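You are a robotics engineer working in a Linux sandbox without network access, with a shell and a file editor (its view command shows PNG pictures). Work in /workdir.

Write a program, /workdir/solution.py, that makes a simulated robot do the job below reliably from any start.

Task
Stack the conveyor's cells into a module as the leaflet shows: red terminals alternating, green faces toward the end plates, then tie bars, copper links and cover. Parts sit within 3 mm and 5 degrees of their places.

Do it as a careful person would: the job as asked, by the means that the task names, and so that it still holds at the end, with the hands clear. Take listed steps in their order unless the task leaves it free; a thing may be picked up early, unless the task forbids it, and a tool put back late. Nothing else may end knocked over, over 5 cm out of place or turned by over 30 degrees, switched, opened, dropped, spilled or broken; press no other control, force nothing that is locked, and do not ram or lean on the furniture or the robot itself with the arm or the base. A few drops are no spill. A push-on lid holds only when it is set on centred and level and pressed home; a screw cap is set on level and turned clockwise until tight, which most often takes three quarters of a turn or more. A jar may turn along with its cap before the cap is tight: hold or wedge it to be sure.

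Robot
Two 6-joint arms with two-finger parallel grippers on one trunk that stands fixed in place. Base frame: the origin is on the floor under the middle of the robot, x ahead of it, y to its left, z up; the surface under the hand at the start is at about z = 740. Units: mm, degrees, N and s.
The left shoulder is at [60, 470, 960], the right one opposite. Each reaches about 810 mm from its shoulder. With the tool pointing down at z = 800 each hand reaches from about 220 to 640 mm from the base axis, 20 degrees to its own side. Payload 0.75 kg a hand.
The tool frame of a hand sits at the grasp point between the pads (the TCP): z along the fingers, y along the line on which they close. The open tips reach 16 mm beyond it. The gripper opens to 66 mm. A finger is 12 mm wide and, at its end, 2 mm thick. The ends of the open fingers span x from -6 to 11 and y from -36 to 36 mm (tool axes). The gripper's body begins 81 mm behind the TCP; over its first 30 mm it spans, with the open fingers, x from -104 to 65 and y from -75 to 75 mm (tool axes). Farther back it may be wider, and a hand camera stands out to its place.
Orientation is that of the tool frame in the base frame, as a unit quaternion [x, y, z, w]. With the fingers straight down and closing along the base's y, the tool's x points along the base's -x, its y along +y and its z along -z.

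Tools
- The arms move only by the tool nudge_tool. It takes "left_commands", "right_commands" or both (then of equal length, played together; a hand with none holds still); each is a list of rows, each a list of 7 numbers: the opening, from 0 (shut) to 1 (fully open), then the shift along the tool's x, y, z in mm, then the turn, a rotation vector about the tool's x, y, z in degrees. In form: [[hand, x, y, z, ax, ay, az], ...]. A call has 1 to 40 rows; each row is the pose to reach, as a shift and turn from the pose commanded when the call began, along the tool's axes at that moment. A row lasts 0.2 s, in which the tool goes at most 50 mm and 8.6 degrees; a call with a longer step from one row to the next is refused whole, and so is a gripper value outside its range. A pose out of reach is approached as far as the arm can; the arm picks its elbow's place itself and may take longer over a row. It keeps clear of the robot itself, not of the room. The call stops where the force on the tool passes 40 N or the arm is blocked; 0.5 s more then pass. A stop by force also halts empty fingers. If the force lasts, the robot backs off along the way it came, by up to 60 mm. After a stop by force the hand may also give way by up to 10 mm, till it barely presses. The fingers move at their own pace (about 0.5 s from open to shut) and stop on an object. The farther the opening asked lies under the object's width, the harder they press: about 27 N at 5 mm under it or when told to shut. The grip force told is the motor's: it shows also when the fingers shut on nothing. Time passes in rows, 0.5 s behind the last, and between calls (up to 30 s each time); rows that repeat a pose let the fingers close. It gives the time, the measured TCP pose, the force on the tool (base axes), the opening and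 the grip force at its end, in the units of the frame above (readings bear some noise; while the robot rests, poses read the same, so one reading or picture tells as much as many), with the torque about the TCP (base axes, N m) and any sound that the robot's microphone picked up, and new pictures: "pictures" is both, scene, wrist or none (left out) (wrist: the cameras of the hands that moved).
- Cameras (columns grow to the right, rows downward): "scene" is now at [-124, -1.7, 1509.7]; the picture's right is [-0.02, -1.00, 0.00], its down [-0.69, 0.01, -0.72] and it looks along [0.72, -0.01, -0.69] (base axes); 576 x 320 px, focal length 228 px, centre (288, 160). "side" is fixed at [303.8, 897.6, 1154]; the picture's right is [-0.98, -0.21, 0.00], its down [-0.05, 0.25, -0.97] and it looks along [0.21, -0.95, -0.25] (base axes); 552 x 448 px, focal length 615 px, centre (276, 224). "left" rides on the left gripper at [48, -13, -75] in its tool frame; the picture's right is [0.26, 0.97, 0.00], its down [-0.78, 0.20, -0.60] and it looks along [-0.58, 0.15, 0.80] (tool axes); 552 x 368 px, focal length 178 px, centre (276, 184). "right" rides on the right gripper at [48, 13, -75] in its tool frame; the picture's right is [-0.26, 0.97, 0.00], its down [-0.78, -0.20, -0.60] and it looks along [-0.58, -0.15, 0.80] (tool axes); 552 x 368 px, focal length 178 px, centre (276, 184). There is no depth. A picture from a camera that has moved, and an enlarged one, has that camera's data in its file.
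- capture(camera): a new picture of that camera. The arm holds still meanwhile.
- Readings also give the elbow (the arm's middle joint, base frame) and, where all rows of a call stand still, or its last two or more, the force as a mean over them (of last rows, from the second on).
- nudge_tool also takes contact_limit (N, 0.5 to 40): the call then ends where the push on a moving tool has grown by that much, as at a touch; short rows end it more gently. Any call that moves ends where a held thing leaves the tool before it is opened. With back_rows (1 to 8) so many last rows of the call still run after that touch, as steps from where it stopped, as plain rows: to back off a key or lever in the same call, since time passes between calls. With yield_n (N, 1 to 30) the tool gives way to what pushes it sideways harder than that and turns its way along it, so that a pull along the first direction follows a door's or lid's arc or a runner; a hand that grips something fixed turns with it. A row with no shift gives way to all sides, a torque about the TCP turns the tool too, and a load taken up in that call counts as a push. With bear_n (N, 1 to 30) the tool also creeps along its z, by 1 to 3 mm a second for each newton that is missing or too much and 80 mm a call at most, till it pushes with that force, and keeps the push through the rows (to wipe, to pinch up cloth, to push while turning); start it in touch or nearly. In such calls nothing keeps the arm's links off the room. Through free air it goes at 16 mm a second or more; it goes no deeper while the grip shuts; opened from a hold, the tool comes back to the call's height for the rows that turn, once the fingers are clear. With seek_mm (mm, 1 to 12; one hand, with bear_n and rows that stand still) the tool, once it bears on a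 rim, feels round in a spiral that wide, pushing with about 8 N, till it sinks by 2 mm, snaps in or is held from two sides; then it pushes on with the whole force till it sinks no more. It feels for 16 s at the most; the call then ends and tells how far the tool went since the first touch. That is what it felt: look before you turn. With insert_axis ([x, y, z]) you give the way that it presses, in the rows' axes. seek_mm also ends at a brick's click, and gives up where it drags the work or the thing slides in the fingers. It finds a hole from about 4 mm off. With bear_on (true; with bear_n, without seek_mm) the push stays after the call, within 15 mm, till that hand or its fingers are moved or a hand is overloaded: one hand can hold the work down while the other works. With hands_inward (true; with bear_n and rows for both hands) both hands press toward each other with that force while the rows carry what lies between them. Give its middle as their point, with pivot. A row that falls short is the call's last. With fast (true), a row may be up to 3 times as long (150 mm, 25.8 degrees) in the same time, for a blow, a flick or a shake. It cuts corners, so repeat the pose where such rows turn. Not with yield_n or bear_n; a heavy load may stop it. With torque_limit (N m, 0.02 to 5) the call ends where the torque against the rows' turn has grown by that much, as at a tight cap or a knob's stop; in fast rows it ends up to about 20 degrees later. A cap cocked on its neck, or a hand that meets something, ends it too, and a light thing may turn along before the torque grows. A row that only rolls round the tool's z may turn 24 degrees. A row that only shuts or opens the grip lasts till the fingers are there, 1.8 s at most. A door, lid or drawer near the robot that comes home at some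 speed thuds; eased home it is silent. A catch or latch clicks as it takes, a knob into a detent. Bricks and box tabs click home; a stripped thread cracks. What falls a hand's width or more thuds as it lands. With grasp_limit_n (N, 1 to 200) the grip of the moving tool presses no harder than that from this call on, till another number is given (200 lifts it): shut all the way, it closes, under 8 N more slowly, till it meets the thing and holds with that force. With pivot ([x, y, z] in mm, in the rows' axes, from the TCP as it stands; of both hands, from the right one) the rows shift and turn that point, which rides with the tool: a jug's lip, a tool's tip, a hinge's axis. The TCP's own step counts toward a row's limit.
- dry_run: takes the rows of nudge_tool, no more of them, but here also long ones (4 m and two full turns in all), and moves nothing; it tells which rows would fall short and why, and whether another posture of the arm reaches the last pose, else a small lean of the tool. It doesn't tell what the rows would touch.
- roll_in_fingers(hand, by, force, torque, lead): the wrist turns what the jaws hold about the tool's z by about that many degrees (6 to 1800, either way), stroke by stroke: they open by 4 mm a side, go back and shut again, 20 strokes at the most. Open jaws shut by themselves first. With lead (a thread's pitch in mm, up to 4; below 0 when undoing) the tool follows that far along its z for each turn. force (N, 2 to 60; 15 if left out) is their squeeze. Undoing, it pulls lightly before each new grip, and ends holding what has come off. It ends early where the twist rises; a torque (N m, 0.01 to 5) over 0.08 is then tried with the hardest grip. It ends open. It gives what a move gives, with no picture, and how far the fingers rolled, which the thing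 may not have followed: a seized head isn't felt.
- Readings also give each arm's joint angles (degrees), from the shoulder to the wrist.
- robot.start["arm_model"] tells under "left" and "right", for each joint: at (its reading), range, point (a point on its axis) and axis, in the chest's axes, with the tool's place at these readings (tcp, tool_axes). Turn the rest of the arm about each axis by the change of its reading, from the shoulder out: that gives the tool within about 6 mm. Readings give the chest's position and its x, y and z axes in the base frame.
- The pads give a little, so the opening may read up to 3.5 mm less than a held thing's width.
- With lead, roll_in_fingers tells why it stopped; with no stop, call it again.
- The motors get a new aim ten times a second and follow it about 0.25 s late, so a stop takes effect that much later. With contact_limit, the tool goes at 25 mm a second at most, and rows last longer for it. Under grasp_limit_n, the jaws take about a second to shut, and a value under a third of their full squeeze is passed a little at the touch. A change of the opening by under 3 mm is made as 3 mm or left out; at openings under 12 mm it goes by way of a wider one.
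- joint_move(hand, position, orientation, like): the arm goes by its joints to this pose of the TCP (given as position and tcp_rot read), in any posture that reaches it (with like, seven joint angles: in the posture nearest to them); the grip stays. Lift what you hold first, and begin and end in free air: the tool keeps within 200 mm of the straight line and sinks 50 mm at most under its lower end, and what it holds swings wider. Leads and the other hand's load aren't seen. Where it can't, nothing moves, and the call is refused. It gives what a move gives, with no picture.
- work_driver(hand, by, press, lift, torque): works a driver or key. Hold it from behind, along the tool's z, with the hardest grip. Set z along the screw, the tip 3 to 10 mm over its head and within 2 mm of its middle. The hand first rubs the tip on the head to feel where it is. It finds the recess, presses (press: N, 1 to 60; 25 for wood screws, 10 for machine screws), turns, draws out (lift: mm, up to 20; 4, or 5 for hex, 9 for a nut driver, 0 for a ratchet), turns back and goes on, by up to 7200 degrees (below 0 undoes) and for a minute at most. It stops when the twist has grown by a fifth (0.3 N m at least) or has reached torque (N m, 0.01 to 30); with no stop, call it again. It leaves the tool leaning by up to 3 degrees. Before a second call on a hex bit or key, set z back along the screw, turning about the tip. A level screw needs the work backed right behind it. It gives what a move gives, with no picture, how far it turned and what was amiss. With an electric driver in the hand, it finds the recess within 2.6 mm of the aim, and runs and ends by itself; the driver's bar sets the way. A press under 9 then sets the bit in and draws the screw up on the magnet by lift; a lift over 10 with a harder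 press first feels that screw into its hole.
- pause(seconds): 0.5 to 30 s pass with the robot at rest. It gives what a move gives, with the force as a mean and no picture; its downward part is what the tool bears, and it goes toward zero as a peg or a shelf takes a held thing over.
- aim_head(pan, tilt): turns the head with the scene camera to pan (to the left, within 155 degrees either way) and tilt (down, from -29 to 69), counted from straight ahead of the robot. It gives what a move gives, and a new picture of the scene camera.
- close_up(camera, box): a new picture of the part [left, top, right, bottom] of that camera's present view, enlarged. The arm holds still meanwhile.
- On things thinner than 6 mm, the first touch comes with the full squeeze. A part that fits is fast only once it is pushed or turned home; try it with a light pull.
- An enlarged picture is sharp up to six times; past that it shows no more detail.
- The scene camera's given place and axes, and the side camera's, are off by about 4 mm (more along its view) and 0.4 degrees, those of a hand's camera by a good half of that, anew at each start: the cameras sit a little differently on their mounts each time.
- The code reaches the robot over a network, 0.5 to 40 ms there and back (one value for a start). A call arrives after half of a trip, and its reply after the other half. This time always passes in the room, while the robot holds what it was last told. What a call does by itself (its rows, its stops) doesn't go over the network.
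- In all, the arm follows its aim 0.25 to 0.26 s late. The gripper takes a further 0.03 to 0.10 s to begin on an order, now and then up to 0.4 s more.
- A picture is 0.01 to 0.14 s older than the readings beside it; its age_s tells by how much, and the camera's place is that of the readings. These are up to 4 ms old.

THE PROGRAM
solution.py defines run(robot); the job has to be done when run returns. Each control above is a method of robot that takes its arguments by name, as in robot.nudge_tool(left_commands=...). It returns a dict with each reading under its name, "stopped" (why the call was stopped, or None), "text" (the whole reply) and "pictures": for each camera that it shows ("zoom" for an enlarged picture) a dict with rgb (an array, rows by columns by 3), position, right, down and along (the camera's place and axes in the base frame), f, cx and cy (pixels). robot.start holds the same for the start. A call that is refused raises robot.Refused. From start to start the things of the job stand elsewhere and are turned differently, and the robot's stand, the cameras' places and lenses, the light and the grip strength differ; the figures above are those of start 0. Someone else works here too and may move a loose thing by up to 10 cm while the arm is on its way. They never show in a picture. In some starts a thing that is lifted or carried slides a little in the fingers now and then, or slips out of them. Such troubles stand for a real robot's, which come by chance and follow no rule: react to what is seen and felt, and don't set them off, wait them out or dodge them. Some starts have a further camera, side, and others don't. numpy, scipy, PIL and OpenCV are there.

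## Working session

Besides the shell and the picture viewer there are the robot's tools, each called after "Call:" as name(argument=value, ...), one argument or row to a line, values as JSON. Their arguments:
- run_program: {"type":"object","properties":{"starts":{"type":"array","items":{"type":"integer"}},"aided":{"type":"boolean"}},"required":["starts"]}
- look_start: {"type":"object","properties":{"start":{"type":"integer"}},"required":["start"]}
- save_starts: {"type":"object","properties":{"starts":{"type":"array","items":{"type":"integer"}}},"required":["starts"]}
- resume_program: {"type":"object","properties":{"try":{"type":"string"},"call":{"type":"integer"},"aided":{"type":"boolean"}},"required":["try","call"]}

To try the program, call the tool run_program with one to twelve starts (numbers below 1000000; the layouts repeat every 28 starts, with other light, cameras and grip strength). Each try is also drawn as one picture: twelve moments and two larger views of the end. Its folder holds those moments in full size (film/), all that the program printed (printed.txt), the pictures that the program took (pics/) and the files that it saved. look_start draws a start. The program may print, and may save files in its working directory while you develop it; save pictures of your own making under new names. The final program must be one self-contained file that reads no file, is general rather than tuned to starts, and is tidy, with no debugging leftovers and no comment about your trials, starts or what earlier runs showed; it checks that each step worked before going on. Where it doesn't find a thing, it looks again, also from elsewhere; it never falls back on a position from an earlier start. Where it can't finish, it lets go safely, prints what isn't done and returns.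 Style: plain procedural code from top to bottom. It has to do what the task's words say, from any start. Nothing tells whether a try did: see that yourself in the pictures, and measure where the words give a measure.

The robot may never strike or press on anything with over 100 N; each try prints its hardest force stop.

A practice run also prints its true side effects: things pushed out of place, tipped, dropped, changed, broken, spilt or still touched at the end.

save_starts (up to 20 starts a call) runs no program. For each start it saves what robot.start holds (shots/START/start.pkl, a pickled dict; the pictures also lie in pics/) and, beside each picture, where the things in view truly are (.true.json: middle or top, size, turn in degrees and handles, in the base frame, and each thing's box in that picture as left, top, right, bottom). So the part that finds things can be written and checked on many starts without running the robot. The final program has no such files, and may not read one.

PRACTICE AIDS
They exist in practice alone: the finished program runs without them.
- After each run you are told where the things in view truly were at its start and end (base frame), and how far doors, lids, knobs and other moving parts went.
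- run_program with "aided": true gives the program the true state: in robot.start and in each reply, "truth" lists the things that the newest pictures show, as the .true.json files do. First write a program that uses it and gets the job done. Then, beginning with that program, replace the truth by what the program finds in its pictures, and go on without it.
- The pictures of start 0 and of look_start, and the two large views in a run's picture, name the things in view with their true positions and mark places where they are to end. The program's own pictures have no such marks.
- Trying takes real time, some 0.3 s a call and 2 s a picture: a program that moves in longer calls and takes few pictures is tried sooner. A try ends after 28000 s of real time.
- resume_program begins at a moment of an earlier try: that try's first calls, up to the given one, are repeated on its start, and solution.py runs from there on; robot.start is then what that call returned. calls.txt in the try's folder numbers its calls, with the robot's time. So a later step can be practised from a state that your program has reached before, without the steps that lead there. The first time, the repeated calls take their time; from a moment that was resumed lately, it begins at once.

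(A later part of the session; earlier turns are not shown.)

```bash
cd /workdir && cat plan.py hand.py
```

```text
from move import *
CORNER, GRID, MARGINS = np.array([0, -1100]), (1000, 1900), (1, 6, 18)

def grasps(width, room, low, across=0, leans=45, rolls=(0,), yaws=(0,), seats=True, first=0):
    """Ways to grip a part with the fingertips down to `low`. The tool comes to `reach` in the part's frame;
    if that is askew, the part turns in line with the pads as they shut, which gives `hold`. `index` numbers the holds."""
    found = []
    for (index, (flip, lean)), roll, yaw in product(enumerate(product((0, 180), np.arange(-leans, leans + 1, 7.5)), first), rolls, yaws):
        R = turn(across * Z) @ turn(lean * Y) @ turn(flip * Z) @ DOWN
        touch = Z * (low + 6.4 * abs(R[2, 0]) - 4 * R[2, 2])
        hold = pose(touch - R @ (0, 0, 12), R)
        reach = pose(touch, turn(yaw * Z) @ turn(across * Z) @ turn(roll * X) @ turn(-across * Z)) @ pose(-touch) @ hold
        slant = np.degrees(np.arccos(-(R @ MOUNT['left'][:3, 2])[2]))
        found.append(SimpleNamespace(reach=reach, hold=hold, index=index, width=width, gap=width + room + abs(yaw) / 3, seats=seats,
                                     straight=roll == yaw == 0, cost=(lean / 30) ** 2 + (roll / 5) ** 2 + (yaw / 8) ** 2 + (slant / 50) ** 4))
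    return found

ROLLS, YAWS = (0, -5, 5, -10, 10), (0, -10, 10, -20, 20, -30, 30)
CELL.weight, CELL.grasps = 7.3, grasps(26.5, 18, 76, leans=60, rolls=ROLLS, yaws=YAWS[:5])
PLATE.weight, PLATE.grasps = 4.7, grasps(8, 20, 100, 0, 60, yaws=YAWS) + grasps(22.6, 11, 109, 90, 75, yaws=YAWS, seats=False, first=34)
BAR.weight, BAR.grasps = 1, grasps(16, 12, 3.5, yaws=YAWS[:5])
LINK.weight, LINK.grasps = 0.1, grasps(20, 12, 1.2, yaws=YAWS[:3])
COVER.weight, COVER.grasps = 1.5, grasps(18.4, 20, 27, rolls=ROLLS, yaws=YAWS)

def relief(job, things):
    """Height maps of the things and the furniture, one for each of MARGINS by which they are widened."""
    blocks = [(T, box) for T, boxes in solids(things) + job.furniture for box in boxes]
    blocks = [apply(T, list(product(*box.T))) for T, box in blocks]
    height = np.full(GRID, TABLE, np.float32)
    for corners in sorted(blocks, key=lambda corners: corners[:, 2].max()):
        cv2.fillConvexPoly(height, cv2.convexHull(np.rint(corners[:, :2] - CORNER)[:, ::-1].astype(np.int32)), corners[:, 2].max())
    return [cv2.dilate(height, np.ones((2 * margin + 1,) * 2)) for margin in MARGINS]

def headroom(height, poses, points):
    """For each pose, how far the points in its frame stay above a height map."""
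    room = np.zeros(len(poses))
    for k in range(0, len(poses), 500):
        x, y, z = (poses[k:k + 500, :3] @ np.c_[points, np.ones(len(points))].T).transpose(1, 0, 2)
        room[k:k + 500] = (z - height[np.clip(x - CORNER[0] + 0.5, 0, GRID[0] - 1).astype(int), np.clip(y - CORNER[1] + 0.5, 0, GRID[1] - 1).astype(int)]).min(1)
    return room

def backed(T, distance):
    """Tool poses drawn back, midway between straight up and along the fingers."""
    return pose(distance * unit(Z - T[..., :3, 2])) @ T

def trouble(arm, poses, gaps, ground):
    """How awkward tool poses are for want of reach and room; infinite where they are impossible. Fingers without a gap go unchecked."""
    worst = np.maximum(strain(reading_for(arm, poses)), strain(reading_for(arm, lifted(poses, 25))))
    cost = np.where(worst < 0, (np.clip(worst + 14, 0, 14) / 11) ** 2, np.inf)
    for gap in set(gaps):
        checks = [(HAND_POINTS, 1, 5, np.inf), (HAND_POINTS, 2, 15, 1)] + [(finger_points(gap), 0, 0.3, np.inf), (finger_points(gap), 1, 0.3, 1)] * int(gap > 0)
        for points, margin, needed, price in checks:
            index = np.flatnonzero((cost < np.inf) & (gaps == gap))
            room = headroom(ground[margin], poses[index], points)
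            if price == np.inf:
                room = np.minimum(room, headroom(ground[margin], backed(poses[index], 35), points))
            cost[index[room < needed]] += price
    return cost

def spots(job, thing, ground):
    """Free places where a thing can be set down for a new grip."""
    lo, hi = job.table
    poses = np.array([job.base.pose @ pose((x, y, 0), turn(yaw * Z)) for x in np.arange(lo[0], hi[0], 20) for y in np.arange(lo[1], hi[1], 30)
                      for yaw in range(0, 360, 30)])
    ends = thing.kind.edges[:, :2].max(0) + 4
    foot = shell([((*-ends, 0), (*ends, 0))], 16)
    local = (inv(job.base.pose) @ poses)[:, :2] @ np.c_[foot, np.ones(len(foot))].T
    on_table, on_floor = ((local.min(2) > lo) & (local.max(2) < hi)).all(1), (np.abs(local - [[0], [15]]).max(2) < (74, 155)).all(1)
    poses = np.concatenate([poses[on_table], lifted(poses[on_floor], FLOOR)])
    poses = poses[headroom(ground[2], poses, foot) > -1]
    if thing.kind is CELL or thing.kind is PLATE:
        poses = np.concatenate([poses, job.lanes[headroom(ground[1], job.lanes, foot) > -30]])
    return poses[np.linalg.norm(poses[:, :2, 3] - thing.pose[:2, 3], axis=1) > 30]

def column(arm, q, low, capped):
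    """Readings from q straight up, as far as they go. The shoulder angle stays over `low`; if capped, it does not grow."""
    foot, path = arm.grip if arm.held else pose(), [q]
    for T in lifted(tool(arm, q), np.arange(12, 330, 12)):
        q = posture(arm, T, low, q[1] if capped else 90)
        if np.linalg.norm((tool(arm, q) @ foot - T @ foot)[:3, 3]) > 12 + len(path):
            break
        path.append(q)

def crossings(arm, a, b):
    """Ways between two readings: two on which the tool turns about the vertical, and the plain one by the joints."""
    shares = np.linspace(0, 1, int(np.abs(b - a).max() / 2) + 8)
    plain = a + np.outer(shares, b - a)
    T = chain(arm.name, plain)
    change = T[-1, :3, :3] @ T[0, :3, :3].T
    yaw = np.degrees(np.arctan2(change[1, 0] - change[0, 1], change[0, 0] + change[1, 1]))
    for yaw in (yaw, yaw - np.copysign(360, yaw)):
        R = turn(np.outer(shares, yaw * Z)) @ turn(np.outer(shares, rotvec(turn(-yaw * Z) @ change))) @ T[0, :3, :3]
        path = joints(arm.name, pose(T[:, :3, 3] + 200 * (R - T[:, :3, :3])[:, :, 2], R))
        if np.abs(np.diff(path, axis=0)).max() < 20 and np.abs(path).max() < 171:
            yield np.clip(path, LOWEST - 3, HIGHEST + 3)
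    yield plain

def route(arm, start, end, ground):
    """The lowest way up, over everything and down between two readings: the room that it leaves, and its legs."""
    points = np.vstack([HAND_POINTS, finger_points(arm.gap)[::2]] + ([apply(arm.grip, shell(arm.held.kind.boxes, 20))] if arm.held else []))
    heavy = too_heavy(arm, np.array([start, end]), load(arm))
    columns = [column(arm, q, start[1] if heavy[0] else -90, heavy.any()) for q in (start, end)]
    heights, best = [np.maximum.accumulate(tool(arm, path)[:, 2, 3]) for path in columns], (-np.inf, None)
    for level in np.arange(min(h[0] for h in heights), max(h[-1] for h in heights) + 20, 20):
        up, down = (path[:np.searchsorted(h, level - 1) + 1] for path, h in zip(columns, heights))
        over = next(crossings(arm, up[-1], down[-1]))
        if over[-1, 1] > over[0, 1] - 1 or not too_heavy(arm, over, load(arm)).any():
            room = headroom(ground[2], tool(arm, over), points).min()
            if room > best[0] + 1:
                best = room, [up, over, down[::-1]]
            if room > 22:
                break
    return best

def rate(arm, places, holds, gaps, ground, weight):
    """For each place and hold: the trouble, the shoulder's angle, and the least angle at which a way from there may end."""
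    poses = (places[:, None] @ np.array([hold.hold for hold in holds])).reshape(-1, 4, 4)
    q = reading_for(arm, lifted(poses, 10))
    least = np.where(too_heavy(arm, q, weight), q[:, 1] + 2, -99)
    return np.reshape([trouble(arm, poses, np.tile(gaps, len(places)), ground), q[:, 1], least], (3, len(places), -1))

def cheapest(targets, least):
    """For each hold and each of its least angles, the lowest cost among the rated targets with so large an angle."""
    costs = []
    for (cost, angle, _), bounds in zip(targets.transpose(2, 0, 1), least.T):
        order = np.argsort(-angle)
        costs.append(np.minimum.accumulate(np.r_[np.inf, cost[order]])[np.searchsorted(-angle[order], -bounds)])
    return np.transpose(costs)

def plan(job, thing, seats, things, later=()):
    """The cheapest way of a thing among the things to one of the seats, by up to three stops where it is gripped anew.
    With things that come `later`, it makes a stop before they come.
    Gives the first leg: the whole cost, the arm, the grasp, where the thing goes, and whether that is its seat."""
    ground = relief(job, apart_from(things, thing))
    coming = relief(job, apart_from(things, thing) + later) if later else ground
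    ways, weight = thing.kind.grasps, thing.kind.weight
    holds, starts = [way for way in ways if way.straight], []
    prices, gaps = np.transpose([(hold.cost, hold.gap) for hold in holds])
    for arm in job.arms:
        if arm.held is thing:
            starts = [(arm, arm.grasp, 0, arm.q, inv(arm.grip))]
            break
        reaches = thing.pose @ np.array([way.reach for way in ways])
        costs = trouble(arm, reaches, np.array([way.gap for way in ways]), ground)
        costs += 6 * (headroom(ground[0], reaches @ np.linalg.inv([way.hold for way in ways]), shell(thing.kind.boxes[:1], 25)) < -35)
        costs += [4 + way.cost + 2 * thing.failures.count((arm.name, way.index)) for way in ways]
        starts += [(arm, way, cost, q, way.hold) for way, cost, q in zip(ways, costs, reading_for(arm, reaches)) if cost < np.inf]

    def first_leg(places, targets, last):
        legs = []
        for arm, way, cost, q, hold in starts:
            total, angle, _ = targets[arm is job.arms[1]][:, :, way.index]
            total = cost + (np.where(angle > q[1] + 2, total + q[1] / 30, np.inf) if too_heavy(arm, q, weight) else total)
            legs += [(total[k], arm, way, q, hold, places[k]) for k in np.argsort(total)[:12:4] if total[k] < np.inf]
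        for cost, arm, way, q, hold, place in sorted(legs, key=lambda leg: leg[0])[:40]:
            laden = SimpleNamespace(**{**vars(arm), 'held': thing, 'grip': inv(hold), 'gap': way.width})
            if route(laden, q, reading_for(arm, lifted(place, 25) @ hold), ground)[0] > 8:
                return SimpleNamespace(cost=cost, arm=arm, grasp=way, goal=place, last=last)
        return SimpleNamespace(cost=np.inf)
    seating = [rate(arm, seats, holds, [(hold.width + 4) * (thing.kind is not CELL) for hold in holds], coming, weight) for arm in job.arms]
    for rated in seating:
        rated[0] = 1.5 * rated[0] + np.where([hold.seats for hold in holds], prices, np.inf)
    best = SimpleNamespace(cost=np.inf) if later else first_leg(seats, seating, True)
    if best.cost > 9 and starts and len(stops := spots(job, thing, coming)):
        there, targets = [rate(arm, stops, holds, gaps, coming, weight) for arm in job.arms], seating
        for _ in range(3):
            rest = np.min([(rated[0] + 4 + prices + cheapest(aims, rated[2])).min(1) for rated, aims in zip(there, targets)], 0)
            onward = [np.stack([rated[0] + rest[:, None], *rated[1:]]) for rated in there]
            targets = [np.concatenate(both, 1) for both in zip(seating, onward)]
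        best = min(best, first_leg(stops, onward, False), key=lambda leg: leg.cost)
    return best

def travel(job, arm, T, high=90):
    """Takes the hand and what it holds up, over everything and down to T."""
    if arm.adrift and not arm.held:
        glide(job, arm, lifted(tool(arm), 40))
        jump(job, arm, arm.q)
    low = arm.q[1] if too_heavy(arm, arm.q, load(arm)) else -90
    room, legs = route(arm, arm.q, posture(arm, T, low, max(low, high)), relief(job, apart_from(job.things, arm.held)))
    print('  travel', arm.name, round(room, 0), legs and np.array([legs[0][0], legs[1][0], legs[1][-1], legs[2][-1]])[:, [1, 2, 4]].round().tolist())  #dbg
    return room > -5 and follow(job, arm, legs, 200)

def park_pose(arm):
    return pose((200, -740 * SIDE[arm.name], 1080), DOWN)

def park(job, arm):
    if not arm.parked:
        arm.offset = pose()
        arm.parked = travel(job, arm, park_pose(arm))
    return arm.parked

def make_room(job, arm):
    """Gets the other arm out of the way."""
    return park(job, *apart_from(job.arms, arm))
from plan import *

def level_under(job, T):
    """The height of what carries a part at this place: the conveyor, the stack, the fixture's floor or the table."""
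    x, y, _ = apply(inv(job.base.pose), T[:3, 3])
    if ((job.conveyor[0, :2] < (x, y)) & ((x, y) < job.conveyor[1, :2])).all():
        return BELT
    if abs(x) < 75 and -PLATE_Y - 9 < y < (min(len(job.stack), 10) - 5) * PITCH:
        return TABLE + FLOOR + 95
    return TABLE + FLOOR * (abs(x) < 75 and -145 < y < 175)

def lose(job, thing):
    print('LOST', thing.kind.name, thing.pose[:3, 3])  #dbg
    job.things, job.lost, job.searched = apart_from(job.things, thing), apart_from(job.lost, thing) + [thing], False

def sight(job, arm, thing):
    """Measures a loose thing by the hand's camera. Tells whether it was found."""
    pic = wrist_picture(job, arm, outline(thing), 35)
    T, share, _ = best_fit([pic], thing.kind, thing.pose, doubt(pic, thing.pose) + spread((3, 3, 1), 0.3, 3), solids(apart_from(job.things, thing)))
    print('  sight', round(share, 2), difference(T, thing.pose))  #dbg
    if share > thing.kind.share:
        thing.pose = upright(T, T[2, 3])
    return share > thing.kind.share

def play_in_grip(arm, shift, swing, across):
    """Covariance of a held thing's pose: it may slide along the pads, swing about their axis, and lie a little across them."""
    T = tool(arm)
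    A = lever(arm.held.pose[:3, 3] - apply(T, (0, 0, 12))) @ np.kron(np.eye(2), T[:3, :3])
    return A @ np.diag(np.array([shift, across, shift, 1.2 * across, swing, 1.2 * across]) ** 2) @ A.T

def sight_held(job, arm, pic):
    """Measures how the held thing lies in the fingers; if that agrees with how it was gripped, both count. Tells whether it was found."""
    thing = arm.held
    for scale in (1, 4):
        cov = play_in_grip(arm, 2 * scale, 2.5 * scale, 1)
        T, share, information = best_fit([pic], thing.kind, thing.pose, cov, solids(apart_from(job.things, thing)))
        if share > 0.8 * thing.kind.share:
            gripped, kept = tool(arm) @ arm.gripped, play_in_grip(arm, 0.8, 0.4, 1.5)
            miss, precision = difference(T, gripped), np.linalg.inv(2 * np.linalg.inv(information + np.linalg.inv(cov)) + kept)
            print('  held', round(share, 2), difference(inv(tool(arm)) @ T, arm.gripped), np.sqrt(np.diag(np.linalg.inv(information + np.linalg.inv(cov)))), round(miss @ precision @ miss), arm.gap)  #dbg
            if miss @ precision @ miss < 20:
                T = moved(gripped, kept @ precision @ miss)
            else:
                arm.gripped = inv(tool(arm)) @ T
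            thing.pose, arm.grip = T, inv(tool(arm)) @ T
            return True
        print('  held not seen', round(share, 2), arm.gap)  #dbg
    return False

def sight_module(job, arm, mates, points):
    """Finds the module by the hand's camera, which corrects the arm's place, and then each of the mates in it."""
    pic, fixed = wrist_picture(job, arm, points, 25), [thing for thing in job.things if thing.fixed]
    origin = job.base.pose
    T, share, information = best_fit([pic], group(fixed, origin), origin, doubt(pic, origin), solids(apart_from(job.things, *fixed)))
    print('  module', round(share, 2), difference(T, origin), np.sqrt(np.diag(np.linalg.inv(information + np.linalg.inv(doubt(pic, origin))))))  #dbg
    if share > 0.4:
        pic['pose'], arm.offset = origin @ inv(T) @ pic['pose'], origin @ inv(T) @ arm.offset
        note(job, job.reply)
    for mate in mates:
        T, share, _ = fit([pic], mate.kind, mate.pose, spread((0.5, 0.5, 0.2), 0.3), solids(apart_from(job.things, mate)))
        print('  mate', round(share, 2), difference(T, mate.pose))  #dbg
        if share > 0.4:
            mate.pose = T
    return pic

def holding(job, arm):
    """Whether the hand still holds its thing; if not, it draws back, and the thing is next looked for right below."""
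    if arm.held and arm.gap < arm.grasp.width - 5:
        print('SLIPPED', arm.held.kind.name, arm.held.pose[:3, 3])  #dbg
        arm.held.pose = upright(arm.held.pose, level_under(job, arm.held.pose))
        let_go(job, arm, arm.grasp.width + 4.5, 30)
    return arm.held is not None

def take(job, arm, thing, grasp):
    """Grips a thing and lifts it a little. Tells whether it is held."""
    arm.opening, expected = grasp.gap / 66, thing.pose
    if not travel(job, arm, backed(thing.pose @ grasp.reach, 50)):
        return False
    if not sight(job, arm, thing):
        lose(job, thing)
        return False
    if (np.abs(difference(thing.pose, expected)) > 10).any():
        return False
    goal = thing.pose @ grasp.reach
    tips = apply(goal, (0, 0, 12))
    if not (glide(job, arm, backed(goal, 25), backed(goal, 4)) and hunt(job, arm, backed(goal, 4), tips, (1.5, 1.5, 3, 1.5, 1.5, 1.5))
            and hunt(job, arm, goal, tips, (1.5, 1.5, 0.8, 1.5, 1.5, 1.5))):
        glide(job, arm, backed(tool(arm), 40), learn=False)
        return False
    set_gap(job, arm, 0)
    miss = difference(inv(tool(arm)) @ thing.pose @ grasp.reach, pose())
    print('  gap', arm.gap, job.reply[arm.name + '_finger_force'], miss)  #dbg
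    arm.held, arm.grasp, arm.source = thing, grasp, thing.pose
    arm.grip = arm.gripped = moved(pose(), miss * (1, 0, 1, 0, 1, 0)) @ inv(grasp.hold)
    if holding(job, arm):
        glide(job, arm, lifted(tool(arm), 25), speed=60)
    if holding(job, arm):
        sight_held(job, arm, wrist_picture(job, arm, outline(thing)))
    return holding(job, arm)

def sink(job, arm, depth):
    """Lowers the tool by the shoulder alone, which keeps it best in line. Tells how far it fell short."""
    height, step = tool(arm)[2, 3], np.eye(6)[1] * depth / -slopes(arm)[2, 1]
    path = centres(arm, arm.q + np.outer((0.3, 0.6, 1, 1, 1), step))
    send(job, arm, path + np.outer((1, 1, 1, 1, 0), np.sign(step) * PLAY))
    print('  sink', round(depth, 1), round(height - tool(arm)[2, 3], 1))  #dbg
    return depth - height + tool(arm)[2, 3]

def let_go(job, arm, gap, distance):
    arm.held = None
    set_gap(job, arm, gap)
    glide(job, arm, lifted(tool(arm), 20), backed(lifted(tool(arm), 20), distance), speed=80, learn=False)

def set_down(job, arm, goal):
    """Stands the held thing on a free spot. Tells whether it did."""
    thing = arm.held
    if not (travel(job, arm, lifted(goal, 20) @ inv(arm.grip)) and holding(job, arm)):
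        return False
    sight_held(job, arm, wrist_picture(job, arm, outline(thing)))
    glide(job, arm, lifted(goal, 5) @ inv(arm.grip))
    hunt(job, arm, lifted(goal, 4) @ inv(arm.grip), goal[:3, 3], (5, 5, 2, 1, 1, 3))
    if sink(job, arm, thing.pose[2, 3] - goal[2, 3] + 3) < 1.5:
        sink(job, arm, 4)
    print('  set', difference(thing.pose, goal))  #dbg
    thing.pose = upright(thing.pose, goal[2, 3])
    let_go(job, arm, arm.grasp.gap, 30)
    return True

def seat_pose(slot, seat):
    """Where a part belongs, following the pins, studs or lugs of its mates as they were last seen."""
    if not slot.mates:
        return seat
    a, b = np.array([apply(mate.pose @ inv(mate.seat), point) for mate, point in zip(slot.mates, slot.points)])
    swing = np.cross(unit(slot.points[1] - slot.points[0]), unit(b - a))[2]
    return moved(seat, np.r_[((a + b) / 2 - np.mean(slot.points, 0))[:2], 0, 0, 0, np.degrees(swing)])

def inspect(job, arm, things):
    """Measures parts that stand in the module against the whole base. Tells whether the first of them is in its place."""
    pic = wrist_picture(job, arm, np.vstack([outline(job.base), outline(things[0])]), 5)
    T, share, information = best_fit([pic], BASE, job.base.pose, doubt(pic, job.base.pose), solids(job.things[1:]))
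    pic['pose'], shares = job.base.pose @ inv(T) @ pic['pose'], []
    print('  base', round(share, 2), difference(T, job.base.pose), np.sqrt(np.diag(np.linalg.inv(information + np.linalg.inv(doubt(pic, T))))))  #dbg
    for thing in things:
        T, share, _ = best_fit([pic], thing.kind, thing.pose, spread((1.5, 1.5, 0.1), 0.05, 1), solids(apart_from(job.things, thing)))
        print('  RESULT' if thing is things[0] else '    other', thing.kind.name, round(share, 2), difference(T, thing.seat)[[0, 1, 5]])  #dbg
        shares.append(share)
        if share > 0.5:
            thing.pose = T
    return shares[0] > 0.5

def insert(job, arm, slot, seat):
    """Puts the held thing in its seat. A cell goes in tilted away from its neighbour, to leave room for the finger between them."""
    thing, (ahead, along, _) = arm.held, job.base.pose[:3, :3].T
    edge, mouth = seat[:3, 3] + 13.25 * along, seat[:3, 3] + slot.entry * Z
    tilt = pose(edge - 1.2 * along, turn(-8.5 * ahead)) @ pose(-edge) if thing.kind is CELL else pose()
    side, depth = 4 * along * (thing.kind is CELL), min(slot.entry - 2, 7)

    def goal(rise, shift=0):
        return pose(rise * Z + shift) @ tilt @ seat_pose(slot, seat) @ inv(arm.grip)

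    def poised():
        return tool(arm, reading_for(arm, goal(slot.entry, side)) + np.eye(6)[1] * 2 / slopes(arm)[2, 1])

    def look():
        pic = sight_module(job, arm, slot.mates, np.vstack([outline(thing), apply(seat, thing.kind.edges[::5, :3])]))
        return holding(job, arm) and sight_held(job, arm, pic)

    def ceiling(margin):
        q = reading_for(arm, goal(slot.entry + 2))
        return q[1] - margin if too_heavy(arm, q, load(arm)) else 90
    if not (travel(job, arm, goal(slot.entry + 14, slot.aside * along), ceiling(2)) and look()):
        return False
    glide(job, arm, goal(slot.entry + 14, side), goal(slot.entry + 4, side), high=ceiling(0.7))
    for attempt in range(6):
        for _ in range(3):
            before = reading_for(arm, poised())
            if not (hunt(job, arm, poised(), mouth, slot.tolerance) and look()):
                return False
            if np.linalg.norm(difference(poised(), tool(arm, before))[:3]) < 1.5:
                break
        hunt(job, arm, poised(), mouth, slot.tolerance)
        print('  before', difference(thing.pose, lifted(tilt @ seat_pose(slot, seat), slot.entry)), arm.q)  #dbg
        sink(job, arm, (tool(arm) - goal(slot.entry - depth))[2, 3])
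        print('  entered', difference(thing.pose, lifted(tilt @ seat_pose(slot, seat), slot.entry)))  #dbg
        if (tool(arm) - goal(slot.entry))[2, 3] < -0.5 * depth:
            if slot.entry > 10:
                glide(job, arm, goal(2.5), speed=40, learn=False)
            if thing.kind is CELL:
                hunt(job, arm, goal(2.5), seat[:3, 3], (1, 0.4, 1.5, 1, 1, 0.5), 5)
            sink(job, arm, (tool(arm) - goal(0))[2, 3] + 3)
            if not look():
                return False
            print('  down', difference(thing.pose, tilt @ seat_pose(slot, seat)))  #dbg
            ends = np.outer((-1, 1), X) * thing.kind.boxes[0, 1, 0]
            if (apply(thing.pose, ends) - apply(tilt @ seat, ends))[:, 2].max() < 4:
                break
        glide(job, arm, goal(slot.entry + 4, side), speed=40, learn=False)
    else:
        return False
    thing.pose = thing.seat = seat
    let_go(job, arm, arm.grasp.width + 4.5, 90)
    thing.fixed = inspect(job, arm, [thing] + (job.stack[:-4:-1] if len(job.stack) < 10 else slot.mates))
    if not thing.fixed:
        lose(job, thing)
    return thing.fixed
```

```bash
cd /workdir && cat find.py job.py harness.py build.py
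```

```text
from hand import *
PARTS = ((CELL, 8), (PLATE, 2), (COVER, 1), (BAR, 2), (LINK, 7))
VIEWS = [(0, 0, 0, 220), (60, 25, 0, 200), (120, 10, 20, 200), (60, 0, -20, 180), (0, 35, 0, 260), (-60, 10, 20, 200), (-120, 20, -20, 200), (-60, 0, 0, 260)]

def loose(job, kind):
    return [thing for thing in job.things if thing.kind is kind and not thing.fixed]

def view_from(job, arm, middle, yaw, lean, roll, height):
    """Takes the hand to where its camera looks down on a point. Tells whether it got there."""
    out = unit((middle - shoulder(arm.name)) * [1, 1, 0])
    R = turn(lean * np.cross(out, Z) + roll * out) @ turn((yaw + np.degrees(np.arctan2(out[1], out[0]))) * Z) @ DOWN
    ray = R @ (-0.3, 0, 1)
    T = pose(middle + ray * (max(middle[2] + height, TABLE + 260) - middle[2]) / ray[2] - R @ MOUNT[arm.name][:3, 3], R)
    T[2, 3] = max(T[2, 3], TABLE + 205)
    poses = pose(np.outer(np.arange(0, 200, 8), -out)) @ T
    easy = strain(reading_for(arm, poses)) < -4
    return easy.any() and make_room(job, arm) and travel(job, arm, poses[easy.argmax()])

def calibrate(job, arm, things, origin):
    """Finds the arm's errors from pictures of things whose places are known. Tells whether enough of them served."""
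    model, sights = group(things, origin), []
    corners = apply(origin, model.edges[::10, :3])

    def misses(error):
        return np.concatenate([error / ERRORS] + [root @ difference(seen, camera(arm, q, error)) for q, seen, root in sights])
    for view in VIEWS:
        if not view_from(job, arm, np.r_[corners[:, :2].mean(0), np.median(corners[:, 2])], *view):
            continue
        pic = wrist_picture(job, arm, corners, 30)
        fitted, share, information = best_fit([pic], model, origin, doubt(pic, origin), solids(apart_from(job.things, *things)))
        print(' ', arm.name, round(share, 2), difference(fitted, origin).round(1))  #dbg
        if share > 0.5:
            A = lever(origin[:3, 3] - pic['pose'][:3, 3])
            cov = np.linalg.inv(A.T @ information @ A + 1e-4 * np.eye(6)) + spread(0.3, 0.1)
            sights.append((arm.q, origin @ inv(fitted) @ pic['pose'], np.linalg.cholesky(np.linalg.inv(cov)).T))
            result = least_squares(misses, arm.error, loss='soft_l1', f_scale=2)
            arm.error, arm.spread = result.x, np.linalg.inv(result.jac.T @ result.jac)
    print(arm.error.round(2), misses(arm.error)[15:].std())  #dbg
    return len(sights) >= 3

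def overview(job):
    return scene_pictures(job, apply(job.base.pose, [(0, 390, 100), (50, 0, 20), (30, -400, 0)]), 850)

def work_area(job):
    return job.base.pose[:2, 3] - (260, 700), job.base.pose[:2, 3] + (380, 700)

def mark_green(job, pics):
    """Takes the two cells whose sides have shown the most green for the green ones."""
    for cell, pic in product(loose(job, CELL), pics):
        points, eye = apply(cell.pose, list(product((-50, -25, 0, 25, 50), [14], (55, 65, 74)))), pic['pose'][:3, 3]
        if unit(eye - points[0]) @ cell.pose[:3, 1] > 0.25:
            cell.olive = max(cell.olive, (colour_at([pic], points, COLOURS.index('olive')) * ~hidden(eye, points, solids(job.things))).mean())
    cells = sorted((thing for thing in job.things + job.lost if thing.kind is CELL), key=lambda cell: -cell.olive)
    for rank, cell in enumerate(cells):
        cell.green = rank < 2 and cell.olive > 0.3
    job.greens = sum(cell.green for cell in cells)

def survey(job, pan, tilt):
    """Finds the fixture and the parts by the scene camera. Tells whether it saw the fixture and the conveyor's cells."""
    job.scene = {**as_picture(job.robot.aim_head(pan=pan, tilt=tilt)['pictures']['scene']), 'doubt': spread(5, 0.4)}
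    job.things, job.lost = detect([job.scene], BASE, TABLE, ((150, -800), (900, 600)), 1), []
    if not job.things:
        return False
    base = job.base = job.things[0]
    pics = scene_pictures(job, [base.pose[:3, 3] + (0, 15, 20)], 450)
    T = best_fit(pics, BASE, base.pose, doubt(pics[0], base.pose))[0]
    base.pose, base.fixed = upright(T, TABLE), True
    job.scene.update(pose=base.pose @ inv(T) @ job.scene['pose'], doubt=spread(1, 0.08))
    pics = overview(job)
    for kind, count in PARTS:
        found = detect(pics, kind, BELT if kind is CELL else TABLE, work_area(job), count, job.things)
        print(kind.name, len(found))  #dbg
        job.things += found
        job.lost += [part(kind, base.pose @ pose((200, -100, 0))) for _ in range(count - len(found))]
    if len(loose(job, CELL)) < 5:
        return False
    mark_green(job, pics)
    furnish(job, loose(job, CELL))
    return True

def furnish(job, cells):
    """Marks out the conveyor, the leaflet behind the parts, and the free table top."""
    frame = job.base.pose
    belt = apply(inv(frame), np.vstack([outline(cell) for cell in cells]))
    parts = apply(inv(frame), np.vstack([outline(thing) for thing in job.things if thing.kind is not CELL]))
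    back = max(parts[parts[:, 1] > -200, 0].max(), 230)
    leaflet = [((back + 10 + x, -220, 0), (back + 40 + x, 320, 1.5 * x)) for x in range(0, 200, 10)]
    job.conveyor = np.array([belt.min(0) - (45, 32, 50), np.r_[belt.max(0)[:2] + (45, 60), belt[:, 2].min() + 20]])
    job.furniture = [(frame, np.array([job.conveyor] + leaflet))]
    job.lanes = np.array([cell.pose @ pose(rotation=turn(yaw * Z)) for cell in cells for yaw in (0, 180)])
    xs = np.arange(-112, -300, -3)
    uv = np.rint(project(job.scene, apply(frame, list(product(xs, range(-300, 101, 20), [0]))))).astype(int).clip(0, 2 * job.scene['centre'].astype(int))
    shade = np.median(job.scene['smooth'][uv[:, 1], uv[:, 0]].sum(1).reshape(len(xs), -1), 1)
    job.table = np.array([(xs[(shade[2:] - shade[:-2]).argmin()] + 12, parts[:, 1].min()), (back, parts[:, 1].max())])
    print('table', job.table.round().tolist(), 'green', [round(float(cell.olive), 2) for cell in cells])  #dbg

def recognise(job, pics):
    """Gives the lost parts the places at which the pictures show new things of their kinds."""
    for (kind, _), level in product(PARTS, (TABLE, BELT, TABLE + FLOOR, TABLE + FLOOR + 95)):
        count = sum(thing.kind is kind for thing in job.lost)
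        for new in detect(pics, kind, level, work_area(job), count + 1, job.things) if count else ():
            lost = [thing for thing in job.lost if thing.kind is kind]
            if lost and abs(level_under(job, new.pose) - level) < 5:
                thing = min(lost, key=lambda thing: np.linalg.norm(thing.pose[:2, 3] - new.pose[:2, 3]))
                print('FOUND', kind.name, new.pose[:3, 3], round(new.merit, 2), difference(new.pose, thing.pose))  #dbg
                thing.pose, job.things, job.lost = new.pose, job.things + [thing], apart_from(job.lost, thing)
    mark_green(job, pics)

def search(job):
    """Looks for lost parts and for the green faces: by the scene camera, then by the hands' cameras from several sides."""
    job.searched = True
    for arm in job.arms:
        park(job, arm)
    recognise(job, overview(job))
    places = apply(job.base.pose, list(product((200, -100), (-350, -100, 150, 400), [0])))
    hint = job.lost[0].pose[:3, 3] if job.lost else job.lanes[:, :3, 3].mean(0)
    for view, middle in product(VIEWS[::2], sorted(places, key=lambda place: np.linalg.norm(place - hint))):
        arm = min(job.arms, key=lambda arm: np.linalg.norm(shoulder(arm.name) - middle))
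        if (job.lost or job.greens < 2) and view_from(job, arm, middle, *view[:3], 300):
            recognise(job, [wrist_picture(job, arm, middle[None], 600)])
from find import *

def slots(job):
    """The module's places in the leaflet's order."""
    def slot(kind, place, yaw, entry, tolerance, aside=0, mates=(), half=0, green=False):
        seat = job.base.pose @ pose(place, turn(yaw * Z))
        seats = np.array([seat] if kind is CELL else [seat, seat @ pose(rotation=turn(180 * Z))])
        return SimpleNamespace(kind=kind, seats=seats, entry=entry, tolerance=tolerance, aside=aside, green=green, holders=mates,
                               points=apply(seat, [(-half, 0, 15), (half, 0, 15)]))
    plates = [slot(PLATE, (0, side * PLATE_Y, FLOOR), 0, 39.3, (1, 0.4, 1.2, 0.6, 0.6, 0.3), 12 * side) for side in (-1, 1)]
    cells = [slot(CELL, (0, (k - 3.5) * PITCH, FLOOR), 0 if k % 2 else 180, 12.2, (0.4, 1.5, 1.2, 1, 0.5, 0.6), 14, green=k in (0, 7)) for k in range(8)]
    bars = [slot(BAR, (x, 0, FLOOR + 92), 90, 16, (0.4, 0.4, 1.2, 0.4, 1, 0.25), mates=(0, 9), half=PLATE_Y) for x in (26, -26)]
    links = [slot(LINK, (-56 if k % 2 else 56, (k - 3) * PITCH, FLOOR + 95.5), 90, 8.5, (0.5, 0.5, 1.2, 2, 2, 1.5), mates=(k + 1, k + 2), half=PITCH / 2)
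             for k in (6, 4, 2, 0, 5, 3, 1)]
    cover = slot(COVER, (0, 0, FLOOR + 92), 90, 9.5, (0.4, 0.4, 1.2, 0.4, 0.6, 0.25), mates=(0, 9), half=PLATE_Y)
    return [plates[0], *cells, plates[1], *bars, *links, cover]

def transfer(job, thing, leg, slot):
    """Carries out a planned leg, and looks for the thing if it gets lost. Tells whether it has come to its seat."""
    arm, seated = leg.arm, False
    print('PLAN', desc(job, thing, leg), thing.kind.name, thing.pose[:3, 3])  #dbg
    done = make_room(job, arm) and take(job, arm, thing, leg.grasp)
    if done and leg.last:
        done = seated = insert(job, arm, slot, leg.goal)
    elif done:
        done = set_down(job, arm, leg.goal)
    arm.offset = pose()
    if not done:
        print('FAILED')  #dbg
        thing.failures.append((arm.name, leg.grasp.index))
    if not job.searched:
        search(job)
    return seated

def clear_way(job, leg, thing):
    """Moves a link out of the place where a leg ends. Tells whether there was one."""
    room = part(SimpleNamespace(boxes=thing.kind.boxes + [[-22], [22]]), leg.goal)
    for link in loose(job, LINK):
        if headroom(relief(job, [room])[0], link.pose[None], LINK.edges[:, :3])[0] < -20:
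            shift = plan(job, link, job.slots[-2].seats, job.things, [room] + finished(job))
            if shift.cost < np.inf:
                transfer(job, link, shift, None)
                return True
    return False

def finished(job):
    """The cells and plates that are still to come, at their seats."""
    return [part(slot.kind, slot.seats[0]) for slot in job.slots[len(job.stack):10]]

def prepare(job):
    """Brings forward the parts that the stack of cells would shut off, and keeps the table before it free."""
    front = part(SimpleNamespace(boxes=np.array([((-300, -100, 0), (100, 200, 5))])), job.base.pose)
    for slot in job.slots[9], job.slots[10], job.slots[12], job.slots[-1]:
        stack = finished(job)[:8 if slot.kind is PLATE else 9]
        for thing in loose(job, slot.kind):
            for attempt in range(4):
                waiting = plan(job, thing, slot.seats, apart_from(job.things, *loose(job, CELL)) + stack).cost
                leg = plan(job, thing, slot.seats, job.things, stack + [front]) if waiting > 9 and not job.lost else None
                print('  prepare', thing.kind.name, round(waiting, 1), leg and round(leg.cost, 1))  #dbg
                if leg is None or leg.cost > waiting - 1 or leg.cost == np.inf:
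                    break
                transfer(job, thing, leg, slot)
                if not put_aside(job):
                    return

def put_aside(job):
    """Sets down whatever a hand still holds: on a free spot, or else where it was taken from. Tells whether the hands are empty."""
    for arm in job.arms:
        if arm.held:
            seats = next(slot.seats for slot in job.slots[len(job.stack):] if slot.kind is arm.held.kind)
            leg = plan(job, arm.held, seats, job.things, [job.base])
            if leg.cost < np.inf:
                set_down(job, arm, leg.goal)
        if arm.held:
            set_down(job, arm, arm.source)
    return not any(arm.held for arm in job.arms)

def fill(job, slot):
    """Brings the part that is easiest to fetch to a slot, trying anew after mishaps. Tells whether it is seated."""
    slot.mates = [job.stack[k] for k in slot.holders]
    front = job.base.pose[:2, 3] - (150, 0)
    for attempt in range(14):
        if not put_aside(job):
            break
        if not job.searched or not any(thing.green == slot.green for thing in loose(job, slot.kind)):
            search(job)
        legs = []
        for thing in sorted(loose(job, slot.kind), key=lambda thing: np.linalg.norm(thing.pose[:2, 3] - front)):
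            if thing.green == slot.green and not (legs and legs[-1][0].cost < 11):
                legs.append((plan(job, thing, slot.seats, job.things), thing))
        if not legs or slot.kind is CELL and job.greens < 2:
            return False
        leg, thing = min(legs, key=lambda pair: pair[0].cost)
        if leg.cost > 11 and slot.kind is not LINK:
            easier = plan(job, thing, slot.seats, apart_from(job.things, *loose(job, LINK)))
            if easier.cost < leg.cost - 2 and clear_way(job, easier, thing):
                continue
        if leg.cost == np.inf:
            print('NO PLAN', thing.kind.name, thing.pose[:3, 3])  #dbg
            return False
        if transfer(job, thing, leg, slot):
            job.stack.append(thing)
            return True
    return False

def get_ready(job):
    """Clears the view, finds the parts and measures the arms against them. Tells whether all that worked."""
    for arm in job.arms:
        jump(job, arm, arm.q - (0, 10, -4, 0, 0, 0))
        arm.parked = jump(job, arm, reading_for(arm, park_pose(arm)))
    if not any(survey(job, pan, tilt) for pan, tilt in ((-14, 48), (10, 44), (-38, 44))):
        return False
    cells, job.slots = loose(job, CELL), slots(job)
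    job.searched = not job.lost and job.greens == 2
    marks = [(cells, pose(np.mean([cell.pose[:3, 3] for cell in cells], 0))), ([job.base], job.base.pose)]
    return all(any(calibrate(job, arm, *mark) for mark in order) for arm, order in zip(job.arms, (marks, marks[::-1])))

def build(job):
    """Fills the slots in their order, as far as that works."""
    for slot in job.slots[len(job.stack):]:
        if len(job.stack) >= LAST: return  #dbg
        mark(job, 's%d' % len(job.stack))  #dbg
        if len(job.stack) == 1:
            prepare(job)
            mark(job, 'p')  #dbg
        if not fill(job, slot):
            print(f'Not done: the {slot.kind.name} of step {len(job.stack) + 1} of {len(job.slots)} is not in place, nor any part after it.')
            return

def run(robot):
    arms = [new_arm(hand, as_picture(robot.start['pictures'][hand])) for hand in SIDE]
    job = SimpleNamespace(robot=robot, arms=arms, things=[], furniture=[], stack=[])
    mark(job, 'start')  #dbg
    note(job, robot.start)
    if not get_ready(job):
        print('Not done: the fixture and the cells were not found, so nothing was stacked.')
        return
    go_on(job)  #dbg
def go_on(job):  #dbg
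    build(job)
    put_aside(job)
    for arm in job.arms:
        park(job, arm)
LAST = 20  #dbg
def desc(job,thing,leg):  #dbg
    qa=reading_for(leg.arm,thing.pose@leg.grasp.reach); qb=reading_for(leg.arm,leg.goal@leg.grasp.hold); w=thing.kind.weight  #dbg
    lean=np.degrees(np.arccos(-leg.grasp.hold[2,2])); ask=np.linalg.norm(rotvec((inv(leg.grasp.hold)@leg.grasp.reach)[:3,:3]))  #dbg
    return '%s c%.0f L%.0f%s%s q%.0f%s>%.0f%s%s'%(leg.arm.name[0],leg.cost,lean,'x' if not leg.grasp.seats else '','a%.0f'%ask if ask>1 else '',qa[1],'H'*int(too_heavy(leg.arm,qa,w)),qb[1],'H'*int(too_heavy(leg.arm,qb,w)),'' if leg.last else '(%.0f,%.0f,%.0f)'%tuple(leg.goal[:3,3]-job.base.pose[:3,3]))  #dbg
import sys, pickle, traceback, base64, zlib, io, time
np.set_printoptions(suppress=True, linewidth=200, precision=2)
KINDS = {k.name: k for k in (BASE, CELL, PLATE, BAR, LINK, COVER)}
LOG, PICS, MARKS, JOBS = [], [], {}, []
class Counted:
    def __init__(s, robot, calls): s.r, s.calls, s.Refused, s.start, s.time, s.wall, s.t0 = robot, calls, robot.Refused, robot.start, 0, {}, time.time()
    def __getattr__(s, name):
        def call(**kw):
            s.calls += 1
            t0 = time.time()
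            reply = getattr(s.r, name)(**kw)
            s.wall[name] = s.wall.get(name, 0) + time.time() - t0
            s.time = reply.get('time_s', s.time)
            extra = [l for l in reply.get('text', '').splitlines() if not l.startswith(('time_s', 'left_', 'right_', 'chest', 'head pan', 'left joints', 'right joints', 'stops so'))]
            if extra and 'time_s' in reply: print('   >>', s.calls, name, ' | '.join(extra)[:400])
            return reply
        return call
class Pk(pickle.Pickler):
    def persistent_id(s, o):
        if isinstance(o, Counted): return 'robot'
        if isinstance(o, SimpleNamespace) and KINDS.get(getattr(o, 'name', None)) is o: return o.name
        if isinstance(o, np.ndarray) and o.ndim == 3 and o.size > 50000: return 'none'
class Unpk(pickle.Unpickler):
    def persistent_load(s, i): return ROBOT if i == 'robot' else KINDS.get(i)
def mark(job, label):
    b = io.BytesIO(); Pk(b).dump(job)
    while label in MARKS: label += "'"
    MARKS[label] = (ROBOT.calls, b.getvalue()); JOBS[:] = [job]
    print('== %s call %d t %.0f wall %.0f cpu %.0f' % (label, ROBOT.calls, ROBOT.time, time.time() - ROBOT.t0, time.process_time()), {k: round(v) for k, v in ROBOT.wall.items()})
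def keep(tag, pic, **more):
    PICS.append(dict(tag=tag, call=ROBOT.calls, **{k: v for k, v in pic.items() if k not in ('smooth', 'maps', 'rgb', 'mask')}, **more,
                     png=cv2.imencode('.jpg', pic['rgb'], [1, 95])[1], maskpng=cv2.imencode('.png', pic['mask'].astype(np.uint8))[1] if 'mask' in pic else None))
real_run = run
def one_thread():
    import ctypes, os
    print('env', {k: v for k, v in os.environ.items() if 'THREAD' in k}, cv2.getNumThreads(), os.cpu_count())
        lib = ctypes.CDLL(path)
        for name in ('scipy_openblas_set_num_threads64_', 'scipy_openblas_set_num_threads'):
            if hasattr(lib, name): print(name, getattr(lib, name.replace('set', 'get'))()); getattr(lib, name)(1)
    cv2.setNumThreads(1)
def run(robot):
    global ROBOT
    ROBOT = Counted(robot, RESUME[0] if RESUME else 0)
    out, sys.stdout = sys.stdout, open('out.txt', 'w', buffering=1)
    try:
        try: one_thread()
        except Exception as e: print(e)
        if RESUME: go_on(Unpk(io.BytesIO(zlib.decompress(base64.b64decode(RESUME[1])))).load())
        else: real_run(ROBOT)
    except Exception:
        traceback.print_exc(file=sys.stdout); out.write('EXC ' + traceback.format_exc().splitlines()[-1][:150] + '\n')
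    finally:
        if JOBS: mark(JOBS[0], 'end')
        sys.stdout.close(); sys.stdout = out
        pickle.dump(MARKS, open('marks.pkl', 'wb')); pickle.dump((LOG, PICS), open('log.pkl', 'wb'))
"""build.py [-final] [-resume runs/NNN_startS label] files...  -> solution.py"""
import sys,re,pickle,base64,zlib
args=sys.argv[1:]; final='-final' in args; args=[a for a in args if a!='-final']; state=''
if '-resume' in args:
    i=args.index('-resume'); run,label=args[i+1:i+3]; del args[i:i+3]
    marks=pickle.load(open(run+'/marks.pkl','rb')); calls,blob=marks[label]
    state='RESUME=(%d,%r)\n'%(calls,base64.b64encode(zlib.compress(blob))); print('resume at call',calls)
out=[]
for f in args:
    lines=[l for l in open(f) if not re.match(r'from (vis|arm|models|body|see|move|plan|task|hand|find|job) import',l)]
    out.append(''.join(l for l in lines if not(final and '#dbg' in l)))
if not final: out.append((state or 'RESUME=None\n')+open('harness.py').read())
open('solution.py','w').write('\n'.join(out))
```

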